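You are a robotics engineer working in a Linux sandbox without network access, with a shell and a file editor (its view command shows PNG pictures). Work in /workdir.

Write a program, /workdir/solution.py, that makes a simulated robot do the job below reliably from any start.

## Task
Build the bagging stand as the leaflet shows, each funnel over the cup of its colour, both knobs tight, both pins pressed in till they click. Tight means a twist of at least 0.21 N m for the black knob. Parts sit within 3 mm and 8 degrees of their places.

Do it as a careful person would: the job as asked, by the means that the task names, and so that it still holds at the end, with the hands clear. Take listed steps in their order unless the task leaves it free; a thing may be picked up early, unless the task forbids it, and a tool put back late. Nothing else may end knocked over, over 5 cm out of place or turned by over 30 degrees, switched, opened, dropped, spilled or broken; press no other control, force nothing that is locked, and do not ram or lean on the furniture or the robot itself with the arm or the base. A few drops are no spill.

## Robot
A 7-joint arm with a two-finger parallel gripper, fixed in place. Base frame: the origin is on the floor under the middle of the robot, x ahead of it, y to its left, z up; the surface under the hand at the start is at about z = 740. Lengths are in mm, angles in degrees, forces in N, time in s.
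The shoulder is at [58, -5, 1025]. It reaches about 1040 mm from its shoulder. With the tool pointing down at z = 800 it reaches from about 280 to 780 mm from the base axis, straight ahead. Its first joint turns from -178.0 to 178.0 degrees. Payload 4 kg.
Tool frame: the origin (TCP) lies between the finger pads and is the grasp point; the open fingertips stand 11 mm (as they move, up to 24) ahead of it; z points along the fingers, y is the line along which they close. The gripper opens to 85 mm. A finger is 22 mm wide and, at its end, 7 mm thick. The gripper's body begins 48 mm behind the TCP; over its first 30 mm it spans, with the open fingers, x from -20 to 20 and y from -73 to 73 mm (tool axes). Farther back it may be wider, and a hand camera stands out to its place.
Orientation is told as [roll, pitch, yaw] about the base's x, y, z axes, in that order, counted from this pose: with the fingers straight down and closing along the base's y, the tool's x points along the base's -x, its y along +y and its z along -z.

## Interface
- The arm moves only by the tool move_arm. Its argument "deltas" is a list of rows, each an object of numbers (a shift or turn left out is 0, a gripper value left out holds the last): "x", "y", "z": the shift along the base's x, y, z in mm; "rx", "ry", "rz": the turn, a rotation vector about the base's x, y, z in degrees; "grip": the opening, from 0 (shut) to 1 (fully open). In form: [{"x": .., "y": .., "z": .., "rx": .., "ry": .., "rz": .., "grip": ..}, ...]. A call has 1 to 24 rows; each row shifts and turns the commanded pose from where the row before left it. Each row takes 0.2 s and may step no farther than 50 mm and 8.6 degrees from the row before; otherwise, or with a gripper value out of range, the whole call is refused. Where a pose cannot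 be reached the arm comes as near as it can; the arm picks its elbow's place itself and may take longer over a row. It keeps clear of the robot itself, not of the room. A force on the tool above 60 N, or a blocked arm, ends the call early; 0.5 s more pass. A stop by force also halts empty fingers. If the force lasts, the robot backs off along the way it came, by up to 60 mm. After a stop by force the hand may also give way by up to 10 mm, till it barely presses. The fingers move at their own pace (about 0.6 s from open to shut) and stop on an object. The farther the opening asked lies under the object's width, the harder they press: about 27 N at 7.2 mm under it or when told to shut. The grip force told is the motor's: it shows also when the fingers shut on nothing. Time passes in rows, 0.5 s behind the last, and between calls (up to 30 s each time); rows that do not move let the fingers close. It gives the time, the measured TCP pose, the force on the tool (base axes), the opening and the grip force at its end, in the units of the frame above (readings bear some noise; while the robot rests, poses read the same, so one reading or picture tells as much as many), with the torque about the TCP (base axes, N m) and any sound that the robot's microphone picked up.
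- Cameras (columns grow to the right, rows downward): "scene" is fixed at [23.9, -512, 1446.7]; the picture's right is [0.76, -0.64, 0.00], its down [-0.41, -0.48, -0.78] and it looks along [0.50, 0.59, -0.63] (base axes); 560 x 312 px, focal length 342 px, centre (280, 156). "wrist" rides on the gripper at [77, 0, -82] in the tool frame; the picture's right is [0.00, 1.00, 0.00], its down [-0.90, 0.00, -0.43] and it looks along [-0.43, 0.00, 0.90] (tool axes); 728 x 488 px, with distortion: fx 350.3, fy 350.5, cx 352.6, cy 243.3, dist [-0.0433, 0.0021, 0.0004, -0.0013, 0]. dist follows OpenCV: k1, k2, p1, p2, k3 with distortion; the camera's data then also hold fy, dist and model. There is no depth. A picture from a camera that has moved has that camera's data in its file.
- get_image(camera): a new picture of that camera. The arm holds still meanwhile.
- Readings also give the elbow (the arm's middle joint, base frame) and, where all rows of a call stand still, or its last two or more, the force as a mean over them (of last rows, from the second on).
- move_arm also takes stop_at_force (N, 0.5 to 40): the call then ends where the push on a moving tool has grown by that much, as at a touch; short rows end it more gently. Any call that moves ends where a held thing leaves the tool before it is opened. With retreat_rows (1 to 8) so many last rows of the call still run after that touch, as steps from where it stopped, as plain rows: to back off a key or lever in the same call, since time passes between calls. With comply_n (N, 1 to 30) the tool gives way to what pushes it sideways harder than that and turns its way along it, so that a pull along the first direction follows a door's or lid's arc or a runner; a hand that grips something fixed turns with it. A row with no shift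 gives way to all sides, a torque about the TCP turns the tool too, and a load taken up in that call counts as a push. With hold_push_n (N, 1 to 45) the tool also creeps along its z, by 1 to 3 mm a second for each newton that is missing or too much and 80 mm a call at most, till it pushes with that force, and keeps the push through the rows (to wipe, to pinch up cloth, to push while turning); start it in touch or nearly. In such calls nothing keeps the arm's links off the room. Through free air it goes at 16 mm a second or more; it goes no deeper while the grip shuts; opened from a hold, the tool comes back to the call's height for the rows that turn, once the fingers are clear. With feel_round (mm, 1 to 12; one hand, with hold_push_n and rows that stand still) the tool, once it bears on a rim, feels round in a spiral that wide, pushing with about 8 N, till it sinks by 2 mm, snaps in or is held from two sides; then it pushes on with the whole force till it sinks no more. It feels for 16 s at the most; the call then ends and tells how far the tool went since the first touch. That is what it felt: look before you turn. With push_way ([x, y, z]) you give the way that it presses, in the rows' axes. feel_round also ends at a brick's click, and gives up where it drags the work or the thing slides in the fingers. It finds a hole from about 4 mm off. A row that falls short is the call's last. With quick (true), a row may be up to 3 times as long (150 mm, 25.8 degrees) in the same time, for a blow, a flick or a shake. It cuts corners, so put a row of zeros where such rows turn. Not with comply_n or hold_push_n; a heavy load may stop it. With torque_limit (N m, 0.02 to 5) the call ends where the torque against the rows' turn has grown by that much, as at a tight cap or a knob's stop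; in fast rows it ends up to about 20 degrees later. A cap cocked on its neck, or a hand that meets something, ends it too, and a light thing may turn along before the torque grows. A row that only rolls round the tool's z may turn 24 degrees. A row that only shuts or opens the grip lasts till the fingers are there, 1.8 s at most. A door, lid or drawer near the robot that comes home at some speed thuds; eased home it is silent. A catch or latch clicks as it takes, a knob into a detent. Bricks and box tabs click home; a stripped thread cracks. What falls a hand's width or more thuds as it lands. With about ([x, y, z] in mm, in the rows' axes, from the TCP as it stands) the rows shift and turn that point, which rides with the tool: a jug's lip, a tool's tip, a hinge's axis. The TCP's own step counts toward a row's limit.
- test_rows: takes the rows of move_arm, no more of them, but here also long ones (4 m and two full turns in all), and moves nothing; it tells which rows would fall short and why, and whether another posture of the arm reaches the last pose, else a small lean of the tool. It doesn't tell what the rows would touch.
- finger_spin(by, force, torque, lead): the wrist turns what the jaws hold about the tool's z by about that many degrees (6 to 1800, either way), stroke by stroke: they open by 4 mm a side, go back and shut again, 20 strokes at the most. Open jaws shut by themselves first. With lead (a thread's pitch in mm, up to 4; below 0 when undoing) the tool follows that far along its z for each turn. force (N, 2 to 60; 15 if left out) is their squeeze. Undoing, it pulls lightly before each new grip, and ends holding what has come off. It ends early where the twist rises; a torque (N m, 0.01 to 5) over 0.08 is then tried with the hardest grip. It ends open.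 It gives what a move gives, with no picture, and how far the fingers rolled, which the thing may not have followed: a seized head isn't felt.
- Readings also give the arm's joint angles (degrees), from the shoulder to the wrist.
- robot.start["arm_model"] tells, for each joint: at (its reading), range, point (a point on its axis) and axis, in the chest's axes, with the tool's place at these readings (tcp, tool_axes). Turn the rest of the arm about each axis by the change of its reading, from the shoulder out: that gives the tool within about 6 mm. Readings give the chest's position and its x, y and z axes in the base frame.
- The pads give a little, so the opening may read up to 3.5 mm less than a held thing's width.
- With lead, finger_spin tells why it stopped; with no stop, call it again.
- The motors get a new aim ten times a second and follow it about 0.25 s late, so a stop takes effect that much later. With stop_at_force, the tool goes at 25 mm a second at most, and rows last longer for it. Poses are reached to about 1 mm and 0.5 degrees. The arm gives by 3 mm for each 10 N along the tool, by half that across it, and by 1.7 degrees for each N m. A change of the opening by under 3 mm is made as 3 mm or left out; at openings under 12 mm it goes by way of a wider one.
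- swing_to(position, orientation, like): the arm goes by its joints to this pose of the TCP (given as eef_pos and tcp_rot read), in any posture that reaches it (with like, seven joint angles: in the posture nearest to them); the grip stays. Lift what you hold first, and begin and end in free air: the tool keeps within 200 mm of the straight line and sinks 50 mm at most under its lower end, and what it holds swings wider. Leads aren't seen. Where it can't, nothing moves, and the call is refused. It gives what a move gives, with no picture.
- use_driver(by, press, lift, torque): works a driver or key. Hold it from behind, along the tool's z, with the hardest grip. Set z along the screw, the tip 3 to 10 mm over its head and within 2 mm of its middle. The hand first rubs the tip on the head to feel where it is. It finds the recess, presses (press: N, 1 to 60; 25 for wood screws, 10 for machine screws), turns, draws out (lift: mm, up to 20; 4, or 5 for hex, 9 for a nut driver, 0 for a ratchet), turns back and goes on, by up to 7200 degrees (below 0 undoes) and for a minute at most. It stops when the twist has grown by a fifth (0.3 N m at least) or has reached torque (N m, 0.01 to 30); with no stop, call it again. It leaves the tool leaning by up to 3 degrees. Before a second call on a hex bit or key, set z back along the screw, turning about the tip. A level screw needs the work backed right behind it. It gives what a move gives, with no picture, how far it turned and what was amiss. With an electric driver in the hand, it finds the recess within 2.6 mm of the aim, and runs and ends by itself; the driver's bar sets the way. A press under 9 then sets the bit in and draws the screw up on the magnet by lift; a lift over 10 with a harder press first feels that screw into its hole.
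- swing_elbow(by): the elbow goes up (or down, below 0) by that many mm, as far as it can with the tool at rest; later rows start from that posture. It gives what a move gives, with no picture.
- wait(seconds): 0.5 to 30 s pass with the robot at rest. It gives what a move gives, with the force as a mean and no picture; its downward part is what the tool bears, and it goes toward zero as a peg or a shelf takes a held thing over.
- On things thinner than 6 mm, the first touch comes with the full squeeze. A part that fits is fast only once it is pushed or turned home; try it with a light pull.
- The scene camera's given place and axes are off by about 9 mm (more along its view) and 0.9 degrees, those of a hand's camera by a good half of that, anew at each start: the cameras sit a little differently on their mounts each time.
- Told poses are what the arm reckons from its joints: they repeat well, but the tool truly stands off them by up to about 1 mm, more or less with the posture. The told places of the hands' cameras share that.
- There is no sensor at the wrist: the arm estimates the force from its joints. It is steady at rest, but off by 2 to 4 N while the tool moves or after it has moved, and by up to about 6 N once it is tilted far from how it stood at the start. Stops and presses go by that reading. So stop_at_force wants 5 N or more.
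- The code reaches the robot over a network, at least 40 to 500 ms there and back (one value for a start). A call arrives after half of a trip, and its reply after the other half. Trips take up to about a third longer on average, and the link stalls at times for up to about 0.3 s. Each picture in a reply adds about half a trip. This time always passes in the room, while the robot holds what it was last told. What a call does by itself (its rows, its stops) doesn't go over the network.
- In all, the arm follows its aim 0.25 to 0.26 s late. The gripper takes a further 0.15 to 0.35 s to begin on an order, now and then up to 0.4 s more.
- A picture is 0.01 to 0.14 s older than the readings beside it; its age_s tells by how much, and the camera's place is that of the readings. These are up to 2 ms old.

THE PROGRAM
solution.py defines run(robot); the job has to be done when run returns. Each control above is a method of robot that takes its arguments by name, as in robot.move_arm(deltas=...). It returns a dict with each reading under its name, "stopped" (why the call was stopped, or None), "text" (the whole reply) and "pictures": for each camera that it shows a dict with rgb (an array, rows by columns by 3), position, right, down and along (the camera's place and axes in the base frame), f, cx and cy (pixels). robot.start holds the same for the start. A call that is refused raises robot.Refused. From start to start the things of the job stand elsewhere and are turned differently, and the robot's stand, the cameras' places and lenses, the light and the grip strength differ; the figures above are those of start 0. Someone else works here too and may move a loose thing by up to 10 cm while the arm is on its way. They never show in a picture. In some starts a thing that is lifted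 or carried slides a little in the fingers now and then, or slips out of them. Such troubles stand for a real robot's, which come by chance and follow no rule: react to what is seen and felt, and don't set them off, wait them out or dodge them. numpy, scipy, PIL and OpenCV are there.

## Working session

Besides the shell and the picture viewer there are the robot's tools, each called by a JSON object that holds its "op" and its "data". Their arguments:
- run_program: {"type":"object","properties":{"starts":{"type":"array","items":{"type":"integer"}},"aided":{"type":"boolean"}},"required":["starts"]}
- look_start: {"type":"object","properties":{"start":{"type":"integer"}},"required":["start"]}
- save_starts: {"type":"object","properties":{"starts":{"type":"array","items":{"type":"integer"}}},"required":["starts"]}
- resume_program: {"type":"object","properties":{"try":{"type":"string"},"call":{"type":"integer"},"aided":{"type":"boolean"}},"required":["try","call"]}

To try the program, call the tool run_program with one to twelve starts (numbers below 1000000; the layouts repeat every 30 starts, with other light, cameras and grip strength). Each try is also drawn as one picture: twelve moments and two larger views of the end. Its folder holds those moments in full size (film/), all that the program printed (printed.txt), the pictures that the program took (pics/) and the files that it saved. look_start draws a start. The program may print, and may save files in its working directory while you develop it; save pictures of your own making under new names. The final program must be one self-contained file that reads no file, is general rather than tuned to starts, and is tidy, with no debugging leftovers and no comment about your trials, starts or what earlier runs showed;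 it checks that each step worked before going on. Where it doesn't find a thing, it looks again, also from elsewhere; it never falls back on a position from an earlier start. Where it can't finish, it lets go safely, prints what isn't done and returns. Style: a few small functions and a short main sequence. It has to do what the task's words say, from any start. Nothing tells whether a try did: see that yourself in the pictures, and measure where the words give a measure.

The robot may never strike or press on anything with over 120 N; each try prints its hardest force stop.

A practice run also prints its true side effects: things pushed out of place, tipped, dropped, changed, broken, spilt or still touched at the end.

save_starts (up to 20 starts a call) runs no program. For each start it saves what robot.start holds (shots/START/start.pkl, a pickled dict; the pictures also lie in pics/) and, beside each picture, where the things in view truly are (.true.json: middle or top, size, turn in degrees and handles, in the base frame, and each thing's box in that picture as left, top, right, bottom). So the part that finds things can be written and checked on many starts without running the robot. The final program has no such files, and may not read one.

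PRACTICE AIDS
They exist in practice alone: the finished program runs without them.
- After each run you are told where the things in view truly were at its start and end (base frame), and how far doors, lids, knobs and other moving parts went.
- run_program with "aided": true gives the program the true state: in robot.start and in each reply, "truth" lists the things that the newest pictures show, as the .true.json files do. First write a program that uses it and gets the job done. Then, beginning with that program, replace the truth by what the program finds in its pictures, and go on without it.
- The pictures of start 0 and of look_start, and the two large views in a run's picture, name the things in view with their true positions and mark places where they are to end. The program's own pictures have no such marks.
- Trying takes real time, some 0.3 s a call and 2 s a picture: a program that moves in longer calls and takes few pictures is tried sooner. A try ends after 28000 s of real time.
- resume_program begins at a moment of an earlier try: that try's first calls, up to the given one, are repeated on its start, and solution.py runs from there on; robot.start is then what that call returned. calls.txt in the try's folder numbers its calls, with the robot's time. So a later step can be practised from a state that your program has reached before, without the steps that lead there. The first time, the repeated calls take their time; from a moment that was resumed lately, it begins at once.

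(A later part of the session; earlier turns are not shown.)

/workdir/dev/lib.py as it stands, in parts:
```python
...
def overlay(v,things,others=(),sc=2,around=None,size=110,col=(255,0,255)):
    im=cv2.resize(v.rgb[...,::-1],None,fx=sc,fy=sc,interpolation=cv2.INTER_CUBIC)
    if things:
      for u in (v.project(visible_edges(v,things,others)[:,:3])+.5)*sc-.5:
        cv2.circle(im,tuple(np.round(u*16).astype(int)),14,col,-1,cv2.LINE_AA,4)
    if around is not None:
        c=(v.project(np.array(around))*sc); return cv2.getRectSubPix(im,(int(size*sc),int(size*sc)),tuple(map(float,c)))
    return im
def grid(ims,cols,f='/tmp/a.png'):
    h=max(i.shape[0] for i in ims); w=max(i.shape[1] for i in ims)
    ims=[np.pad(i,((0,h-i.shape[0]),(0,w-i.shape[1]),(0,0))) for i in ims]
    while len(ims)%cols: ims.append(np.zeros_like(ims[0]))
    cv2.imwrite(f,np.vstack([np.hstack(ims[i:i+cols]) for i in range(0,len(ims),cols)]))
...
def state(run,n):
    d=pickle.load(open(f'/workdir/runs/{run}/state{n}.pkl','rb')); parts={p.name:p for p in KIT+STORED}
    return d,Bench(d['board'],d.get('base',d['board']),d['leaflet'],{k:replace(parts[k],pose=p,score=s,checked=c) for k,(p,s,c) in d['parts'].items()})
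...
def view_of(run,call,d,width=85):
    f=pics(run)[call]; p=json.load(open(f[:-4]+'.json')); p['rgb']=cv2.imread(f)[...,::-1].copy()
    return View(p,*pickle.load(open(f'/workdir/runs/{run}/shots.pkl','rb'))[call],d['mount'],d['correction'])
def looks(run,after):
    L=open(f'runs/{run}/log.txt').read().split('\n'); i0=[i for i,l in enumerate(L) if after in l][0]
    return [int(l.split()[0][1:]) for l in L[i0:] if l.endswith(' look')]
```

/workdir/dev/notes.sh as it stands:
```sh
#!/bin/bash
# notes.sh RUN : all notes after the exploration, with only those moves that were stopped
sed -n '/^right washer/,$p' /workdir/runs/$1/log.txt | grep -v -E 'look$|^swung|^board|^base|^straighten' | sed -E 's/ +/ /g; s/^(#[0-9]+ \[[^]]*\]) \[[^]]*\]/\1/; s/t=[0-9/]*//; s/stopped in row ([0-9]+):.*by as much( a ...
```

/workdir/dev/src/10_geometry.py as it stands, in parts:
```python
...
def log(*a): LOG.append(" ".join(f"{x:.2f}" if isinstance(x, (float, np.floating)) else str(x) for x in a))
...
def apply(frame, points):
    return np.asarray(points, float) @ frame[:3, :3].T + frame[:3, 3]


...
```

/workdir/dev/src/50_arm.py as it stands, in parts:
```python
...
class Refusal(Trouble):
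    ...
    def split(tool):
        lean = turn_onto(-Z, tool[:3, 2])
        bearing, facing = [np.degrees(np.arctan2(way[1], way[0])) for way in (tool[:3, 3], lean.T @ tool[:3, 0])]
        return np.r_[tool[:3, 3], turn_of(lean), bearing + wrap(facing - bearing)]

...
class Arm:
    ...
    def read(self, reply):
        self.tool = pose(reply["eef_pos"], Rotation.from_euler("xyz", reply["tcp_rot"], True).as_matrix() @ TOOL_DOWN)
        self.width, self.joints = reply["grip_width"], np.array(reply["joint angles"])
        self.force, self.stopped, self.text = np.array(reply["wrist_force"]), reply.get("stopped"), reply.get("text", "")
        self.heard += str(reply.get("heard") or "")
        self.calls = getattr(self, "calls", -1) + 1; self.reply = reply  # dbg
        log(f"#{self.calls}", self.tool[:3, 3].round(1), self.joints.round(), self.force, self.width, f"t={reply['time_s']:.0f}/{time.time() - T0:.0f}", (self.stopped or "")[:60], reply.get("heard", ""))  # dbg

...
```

```bash
cd /workdir && grep -h "^calibrated" runs/039_*/log.txt | sed -E 's/ +/ /g' | cut -c1-150; bash dev/notes.sh 039_start211 | head -70
```

```text
calibrated [509.94 30.18 740.1 ] [ -0. -0. -89.97] [-0.6 0.63 15.96 -0.25 -0.2 0.02 -0.28 -0.55 -0.18] leaflet 0.66
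calibrated [303.42 417.26 741.26] [ 0. 0. -45.02] [-7.34 4.94 2.51 0.04 -0.25 0.18 -0.52 -0.17 -0.54] leaflet 0.51
calibrated [459.3 129.57 740.94] [ -0. -0. -90.08] [ 0.62 5.63 6.61 -0.19 -0.02 0.14 -0.51 -0.86 -0.06] leaflet 0.52
calibrated [409.8 310.73 739.67] [ 0. -0. -44.99] [ 2.18 3.28 -19.4 -0.01 -0.23 0.11 -0.01 -1.1 -0.75] leaflet 0.35
right washer 0.60 [371.08 164.63 9.38] 34.37
=== state0 at call 29 time 40.70 real 78
confirm far pin 0.71 [-0.16 -0.78 -0.02] 1.00 | truth [ 0. 0.5 -0.1] tilt 0
REFUSED swing_to [24.526426462974364, 11.362466572016345, -6.424999999999999, 113.31429635025776, -85.3023208803678
DROP far pin [40.66 20.91 34.01] [-0.7 0.71 0. ]
search far pin 3 0.70 [40.31 19.99 27.18]
inspected 0.70 [40.5 20.14 29.29] 90.29 | truth [ 0.9 0.3 -1.4] tilt 90
close look 93.09 0.61
confirm far pin 0.66 [ 0.28 -0.92 0.01] 2.66 | truth [ 0.7 1. -0.1] tilt 90
DROP far pin [99.21 10.67 91. ] [-0.71 0.7 0. ]
=== state13 at call 71
#72 [475.3 5.1 983.9] [ 0.4 -0.7 -1.6] 85.10  thud
search far pin 3 0.53 [99.85 12.7 29.11]
inspected 0.51 [99.15 13.75 28.54] 100.31 | truth [-0.8 1. -0.6] tilt 90
close look 92.30 0.74
plan far pin False 10.57 22 leans 8.39 0.00
confirm far pin 0.50 [ 0.62 0.14 -0.01] 6.91 | truth [-2.1 1.6 1.9] tilt 90
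held 0.72 [-1.91 0.03 0.34] [-0.02 -2.22 -0.03] | truth [0.1 5. 2.2] tilt 91
set down at -5.70
inspected 0.68 [129.14 -4.94 28.45] 90.67 | truth [-0.1 -1. -0.6] tilt 90
plan far pin True 7.46 22 leans 45.00 45.00
confirm far pin 0.80 [ 0.52 -1.29 -0.03] 0.18 | truth [-0.6 0.2 -0. ] tilt 90
held 0.51 [-0.51 0.21 0.18] [-0.02 -2.6 -0.07] | truth [-0.3 0.1 0.3] tilt 180
held 0.50 [ 0.56 -0.08 0.21] [-0. 1.4 -0.03] | truth [-0.5 -0.9 -0.5] tilt 178
#123 [525.7 80.1 818.9] [ 0.8 0. -2.1] 5.60  stop11 
felt {} 0.80 None
pressed thud -6.20
#133 [536.3 89. 828.6] [0.8 0.3 2.5] 0.00  stop22 
TROUBLE the far pin does not click and is taken to be upside down 
inspected 0.17 [-78.38 87.08 28.56] 95.72 | truth [-58.7 -20. 11.3] tilt 174
TROUBLE the far pin is not where it seemed to be 
search far pin 3 0.31 [-95.98 209.25 2.4 ]
search far pin 11 0.68 [-58.12 28.64 41.62]
search far pin 11 0.64 [-58.58 28.35 42.03]
inspected 0.51 [-68.92 -24.24 24.14] 90.68 | truth [ 52.6 -10.5 15.7] tilt 174
close look 104.32 0.33
plan far pin False 5.59 68 leans 0.06 15.00
confirm far pin 0.39 [ 0.24 -0.13 -0. ] 0.12 | truth [52.2 -9.9 12. ] tilt 174
TROUBLE the far pin is not in the fingers 
search far pin 3 0.40 [-59.32 26.99 40.3 ]
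search far pin 11 0.72 [-58.85 28.07 36.64]
inspected 0.60 [-58.3 28.52 41.71] 5.04 | truth [-0.2 0.1 -1.9] tilt 174
close look 94.54 0.47
plan far pin False 14.89 22 leans 47.72 35.00
confirm far pin 0.83 [ 0.02 0.75 -0.07] 2.05 | truth [ 0.1 -0.4 1.5] tilt 174
held 0.63 [0. 0.09 0.18] [-0.01 1.01 -0.12] | truth [-0.2 1.9 -0.3] tilt 90
#275 [505.3 -87.1 791. ] [0.3 0.1 1.5] 6.10  stop11 
set down at 0.03
inspected 0.66 [134.2 -5.41 29.63] 90.62 | truth [ 0.6 -0.4 -0.8] tilt 90
plan far pin True 6.50 22 leans 55.00 35.00
confirm far pin 0.77 [ 0.3 -0.44 -0.01] 0.99 | truth [0.3 0.1 0.7] tilt 90
held 0.69 [-0.93 -0.15 0.89] [ 0.02 0.99 -0.15] | truth [-1.7 1.6 -0.4] tilt 1
held 0.80 [-0.56 0.08 0.84] [ 0.02 1.19 -0.17] | truth [-1.4 2.7 0.1] tilt 0
#299 [530.1 102.9 822. ] [-0.3 -0.4 1. ] 5.60  stop12 
felt {} 10.57 None
#301 [529.5 103. 815.4] [ 0.3 -0.2 1. ] 5.60  stopped in row 5: it sank and bears again, or is held from t 
felt {'feel_round': 3} 4.27 [-0.6, -0.1, -6.2]
#303 [530.3 103.2 811. ] [-0.8 -0.5 13.6] 5.60  snap
pressed thudsnap -0.13
seated? far pin 0.77 [ 0.1 0.38 -0.42] 0.31 | truth [-0.5 1.1 0.1] tilt 3
confirm near pin 0.71 [ 0.06 1.54 -0.01] 0.85 | truth [-103.8 391.2 2.1] tilt 3
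DROP near pin [99.84 10.04 34.63] [-0. -1. 0.]
search near pin 3 0.67 [98.92 10.66 28.96]
inspected 0.76 [99.52 10.29 28.62] 87.23 | truth [ 1. -0.7 -0.6] tilt 90
close look 91.00 0.61
confirm near pin 0.70 [ 0.07 -1.42 -0.02] 0.20 | truth [ 1.1 -0.5 0.3] tilt 90
DROP near pin [280.31 -28.88 135.49] [-1. 0. -0.]
=== state14 at call 343
#344 [ 465.9 -163.7 985.2] [ 0.1 -0.8 -0.2] 85.10  thud
search near pin 3 0.72 [262.11 -32.2 13.23]
```

```bash
cd /workdir && bash dev/notes.sh 039_start68 | head -64
```

```text
right washer 0.66 [369.76 272.74 6.35] 2.37
=== state0 at call 34 time 47.90 real 100
confirm far pin 0.74 [ 0.56 2.08 -0.07] 0.99 | truth [ 0.5 -1.5 -0.9] tilt 0
DROP far pin [100.98 19.97 34.82] [-0.72 -0.7 0. ]
search far pin 3 0.58 [101.01 19.11 26.74]
inspected 0.48 [100.04 19.39 26.39] 91.90 | truth [ 0.4 -1.5 0.7] tilt 90
close look 102.31 0.53
confirm far pin 0.54 [ 0.87 -0.64 -0.01] 1.41 | truth [ 0.8 0.4 -0.9] tilt 90
TROUBLE in drop the far pin is not in the fingers
=== state13 at call 75
search far pin 3 0.59 [103.11 21.48 25.62]
inspected 0.43 [99.65 18.7 27.42] 95.55 | truth [ 1.1 -0.9 -0.4] tilt 90
close look 100.61 0.29
plan far pin False 8.78 22 leans 0.00 0.00
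confirm far pin 0.35 [ 0.96 0.34 -0. ] 1.28 | truth [ 0.2 -1.7 -0.8] tilt 90
TROUBLE the far pin is not in the fingers 
search far pin 3 0.72 [103.56 22.09 30.81]
inspected 0.50 [103.02 21.26 26.75] 84.23 | truth [0.6 0.5 0.3] tilt 90
close look 102.75 0.62
plan far pin False 7.83 22 leans 0.44 0.00
confirm far pin 0.50 [ 0.65 -0.52 0. ] 0.61 | truth [ 1.1 0.8 -0.9] tilt 90
held 0.44 [-0.89 -0.14 0.21] [ 0. 1.62 -0.13] | truth [ 0.3 0.6 -0.7] tilt 90
#122 [453. -23.3 790.9] [ 0.8 -1.9 0.8] 5.60  stop14 
set down at -3.17
inspected 0.55 [134.67 -5.78 26.26] 86.65 | truth [-0.3 0.1 0.8] tilt 90
plan far pin True 6.61 22 leans 55.00 35.00
confirm far pin 0.63 [-0.88 0.02 -0.08] 5.46 | truth [ 0.5 0.1 -0.9] tilt 90
held 0.63 [ 0.25 -0.11 0.84] [ 0.03 -4.51 -0.15] | truth [-0.5 0.6 0.3] tilt 5
held 0.67 [0. 0.04 0.38] [ 0.02 -0.23 -0.12] | truth [-0.3 0.4 0.7] tilt 10
#144 [482.8 198.1 824. ] [-0.4 -1. 1. ] 5.60  stop12 
felt {} 10.33 None
felt {'feel_round': 3} 7.63 [0.8, -1.4, -2.8]
pressed -11.07
TROUBLE the far pin is not home 
search far pin 3 0.46 [-41.23 34.05 31.72]
inspected 0.49 [-40.83 34.72 28.11] 95.94 | truth [ 1.9 2.5 -0.4] tilt 90
close look 102.35 0.47
plan far pin False 10.01 68 leans 31.54 12.00
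confirm far pin 0.55 [ 1.08 2.63 -0. ] 1.55 | truth [ 1.2 0.3 -0.3] tilt 90
TROUBLE the far pin is not in the fingers 
search far pin 11 0.64 [-60.26 35.27 28.55]
inspected 0.62 [-60.38 34.3 27.44] 88.03 | truth [0.3 0.9 0.3] tilt 90
close look 116.93 0.62
plan far pin False 7.52 68 leans 29.78 15.00
confirm far pin 0.66 [-0.22 0.17 0.01] 0.62 | truth [ 0.8 1.3 -0.1] tilt 90
TROUBLE the far pin is not in the fingers 
search far pin 3 0.54 [-85.27 191.72 17.56]
inspected 0.25 [-84.98 192.34 14.58] 77.56 | truth [-124.7 1.4 13.2] tilt 90
TROUBLE the far pin is not where it seemed to be 
search far pin 3 0.14 [-59.62 24.43 34.33]
search far pin 11 0.31 [285.72 129.93 37.97]
search far pin 11 0.24 [285.43 129.7 39.24]
inspected 0.38 [285.81 129.19 26.7 ] 9.42 | truth [-61.4 372.2 1. ] tilt 90
close look 99.21 0.25
plan far pin False 18.45 14 leans 35.49 45.00
confirm far pin 0.34 [ 0.84 -0.77 -0.01] 2.45 | truth [ 0.6 -44.4 8.4] tilt 0
TROUBLE the far pin is not in the fingers 
search far pin 3 0.34 [424.09 216.16 2.98]
search far pin 11 0.42 [424.05 137.08 1.65]
inspected 0.23 [451.93 145.7 11.36] 111.07 | truth [-15.8 121.3 25.4] tilt 0
TROUBLE the far pin is not where it seemed to be 
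search far pin 3 0.30 [452.4 305.47 9.35]
search far pin 11 0.30 [285.23 129.78 37.07]
search far pin 11 0.30 [285.95 129.31 32.41]
```

```bash
cd /workdir && bash dev/notes.sh 039_start84 | head -80
```

```text
right washer 0.59 [236.95 89.08 13.32] 4.86
=== state0 at call 31 time 47.30 real 101
confirm far pin 0.63 [ 0.11 -0.17 -0.01] 0.74 | truth [0.5 0.1 0.3] tilt 0
DROP far pin [39.84 10.42 36.16] [-0. -1. 0.]
search far pin 3 0.81 [42.31 12.02 29.8 ]
inspected 0.78 [42.7 11.56 28.43] 89.94 | truth [ 0.8 0.3 -0.1] tilt 90
close look 126.25 0.69
confirm far pin 0.38 [-0.57 0.44 0. ] 3.50 | truth [ 1.8 -0.1 0.5] tilt 90
DROP far pin [38.98 9.52 90.31] [ 0.01 -1. -0. ]
=== state13 at call 69
search far pin 3 0.73 [28.77 8.65 29.15]
inspected 0.79 [29.44 8.01 28.15] 90.09 | truth [0.7 0.4 0.2] tilt 90
close look 124.02 0.77
plan far pin False 7.63 68 leans 29.97 15.00
confirm far pin 0.61 [-0.04 0.42 0.01] 0.47 | truth [ 1.2 -0.3 0.4] tilt 90
held 0.84 [-0.14 0.73 0.81] [-0.01 -0.01 0.12] | truth [0.9 1.4 1.1] tilt 89
set down at -3.46
inspected 0.64 [134.02 25.31 26.46] 91.60 | truth [0.5 0.1 1.9] tilt 90
plan far pin True 6.51 22 leans 55.00 35.00
confirm far pin 0.75 [ 1.43 -1.15 0.05] 2.07 | truth [-0.9 1.3 0.3] tilt 90
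held 0.67 [ 0.11 -0.38 0.51] [-0.01 -0.18 0.06] | truth [-1. 0.1 -0.1] tilt 2
held 0.72 [-0.09 0.1 0.55] [ 0. 0.73 -0.03] | truth [-1. 0.4 0.2] tilt 2
#115 [375.8 376.3 822.6] [ 0.7 -1.8 -0.4] 6.10  stop13 
felt {} 4.86 None
#117 [376.1 376.2 812.9] [-1.6 -0.4 12.2] 6.10  snap
pressed snap 0.96
seated? far pin 0.70 [1.17 0.26 0.21] 0.40 | truth [-0.6 1. 0. ] tilt 2
confirm near pin 0.77 [-0.57 4.29 -0.04] 1.88 | truth [-350.3 200.8 2. ] tilt 2
REFUSED swing_to [50.93651703044326, 16.277329895118953, -0.2124999999999999, 119.09234264029152, -76.9565274287449
DROP near pin [100.36 18.98 34.84] [-1. -0. -0.]
search near pin 3 0.68 [98.95 19. 29.28]
inspected 0.72 [99.25 18.86 29.23] 89.70 | truth [-107.6 119.4 9.8] tilt 1
close look 127.26 0.39
confirm near pin 0.72 [ 1.18 -0.29 -0.03] 3.03 | truth [-109.8 119.4 11. ] tilt 1
TROUBLE in drop the near pin is not in the fingers
=== state14 at call 159
search near pin 3 0.69 [86.3 12.99 28.93]
inspected 0.72 [86.04 12.62 28.23] 88.77 | truth [-93.9 114.5 10.8] tilt 1
close look 123.53 0.58
plan near pin False 7.46 68 leans 30.05 0.00
confirm near pin 0.68 [-0.17 0.12 -0.03] 1.93 | truth [0.6 0.6 0.1] tilt 90
TROUBLE the near pin is not in the fingers 
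search near pin 3 0.64 [85.61 20.86 26.16]
inspected 0.71 [85.61 20.31 28.87] 89.52 | truth [-99. 108.7 10.1] tilt 1
close look 126.13 0.39
plan near pin False 8.43 68 leans 45.23 15.00
confirm near pin 0.58 [ 1.76 -1.05 -0.02] 2.06 | truth [-100.2 110. 11.1] tilt 1
TROUBLE the near pin is not in the fingers 
search near pin 3 0.69 [70.72 13.04 27.46]
inspected 0.79 [70.06 13.16 28.05] 89.08 | truth [-83. 102.8 11. ] tilt 1
close look 123.82 0.36
plan near pin False 7.90 22 leans 0.31 0.00
confirm near pin 0.37 [ 1.71 0.17 -0.01] 3.69 | truth [-84.6 102.3 11.2] tilt 1
#224 [458.5 271. 802.5] [-0.6 0.3 -0.2] 0.00  stopped in row 3: the held thing left the tool; the commande 
TROUBLE the near pin is not in the fingers 
search near pin 3 0.75 [72.7 10.73 27.05]
inspected 0.82 [72.39 10.52 25.58] 90.17 | truth [-82.7 106.3 13.4] tilt 1
close look 124.52 0.33
plan near pin False 7.55 22 leans 0.06 0.00
confirm near pin 0.39 [-0.3 0.11 0. ] 1.61 | truth [-82.4 106.9 11. ] tilt 1
held 0.55 [-1.28 0.06 0.14] [-0.02 2.42 -0.07] | truth [-0.5 -0.1 0.5] tilt 89
#252 [706.2 167.2 789.6] [-1. -0.2 1. ] 6.10  stop13 
set down at -2.53
inspected 0.27 [364.62 66.89 9.75] 90.91 | truth [ 2.6 80.8 18.2] tilt 90
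TROUBLE the near pin is not where it seemed to be 
search near pin 3 0.52 [439.93 197.02 22.34]
inspected 0.43 [439.9 196.11 19.69] 91.41 | truth [-142. 42.5 8.3] tilt 90
close look 133.39 0.00
TROUBLE found no way to take the near pin 
search near pin 3 0.36 [331.17 130.13 36.32]
inspected 0.28 [306.19 136.89 11.67] 80.76 | truth [ -5.5 -10. 16.3] tilt 90
TROUBLE the near pin is not where it seemed to be 
search near pin 3 0.23 [426.81 126.05 6.24]
search near pin 11 0.61 [440.24 199.68 19.06]
search near pin 11 0.41 [426.63 115.02 6.38]
inspected 0.48 [402.83 150.47 11.18] 94.46 | truth [-83.5 48.7 16.8] tilt 90
close look 131.76 0.35
plan near pin False 9.49 60 leans 15.62 15.00
confirm near pin 0.40 [-0.69 -0.89 0.02] 1.11 | truth [-82.1 49. 10.4] tilt 90
TROUBLE the near pin is not in the fingers 
```

```bash
cd /workdir && cat > dev/pins.py <<'E'
exec(open('/workdir/dev/lib.py').read())
import re,sys
def cases(run):
    """each inspect/search of a pin: kind, calls, logged result"""
    out=[]; looks=[]; on=False
    for l in open(f'runs/{run}/log.txt'):
        if l.startswith('=== state0') and run.startswith('039') or l.startswith('=== state13'): on=True
        if l.startswith('=== state15'): break
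        if l.rstrip().endswith(' look'): looks.append(int(l.split()[0][1:]))
        elif on and re.match('inspected|search|close look',l):
            n=int(l.split()[3]) if l.startswith('search') else 3 if l[0]=='i' else 1
            out.append((l.split()[0],looks[-n:],l.strip()))
    return out
def bench_for(run):
    d,b=state(run,0 if run.startswith('039') else 13)
    b.parts={k:p for k,p in b.parts.items() if 'pin' not in k}
    return d,b
E
cat > dev/t33.py <<'E'
exec(open('/workdir/dev/pins.py').read())
ims=[]
for run,key,at in (('039_start211','inspected 0.17',(-60,27,39)),('039_start84','inspected 0.27',(310,127,27)),('039_start64','inspected 0.51 [103',(100,10,27))):
    d,b=bench_for(run)
    for kind,calls,l in cases(run):
        if l.startswith(key):
            for c in calls: ims.append(overlay(view_of(run,c,d),[],sc=3,around=apply(b.board,at),size=130))
            break
grid(ims,3)
E
python dev/t33.py
```

```text
(no output)
```

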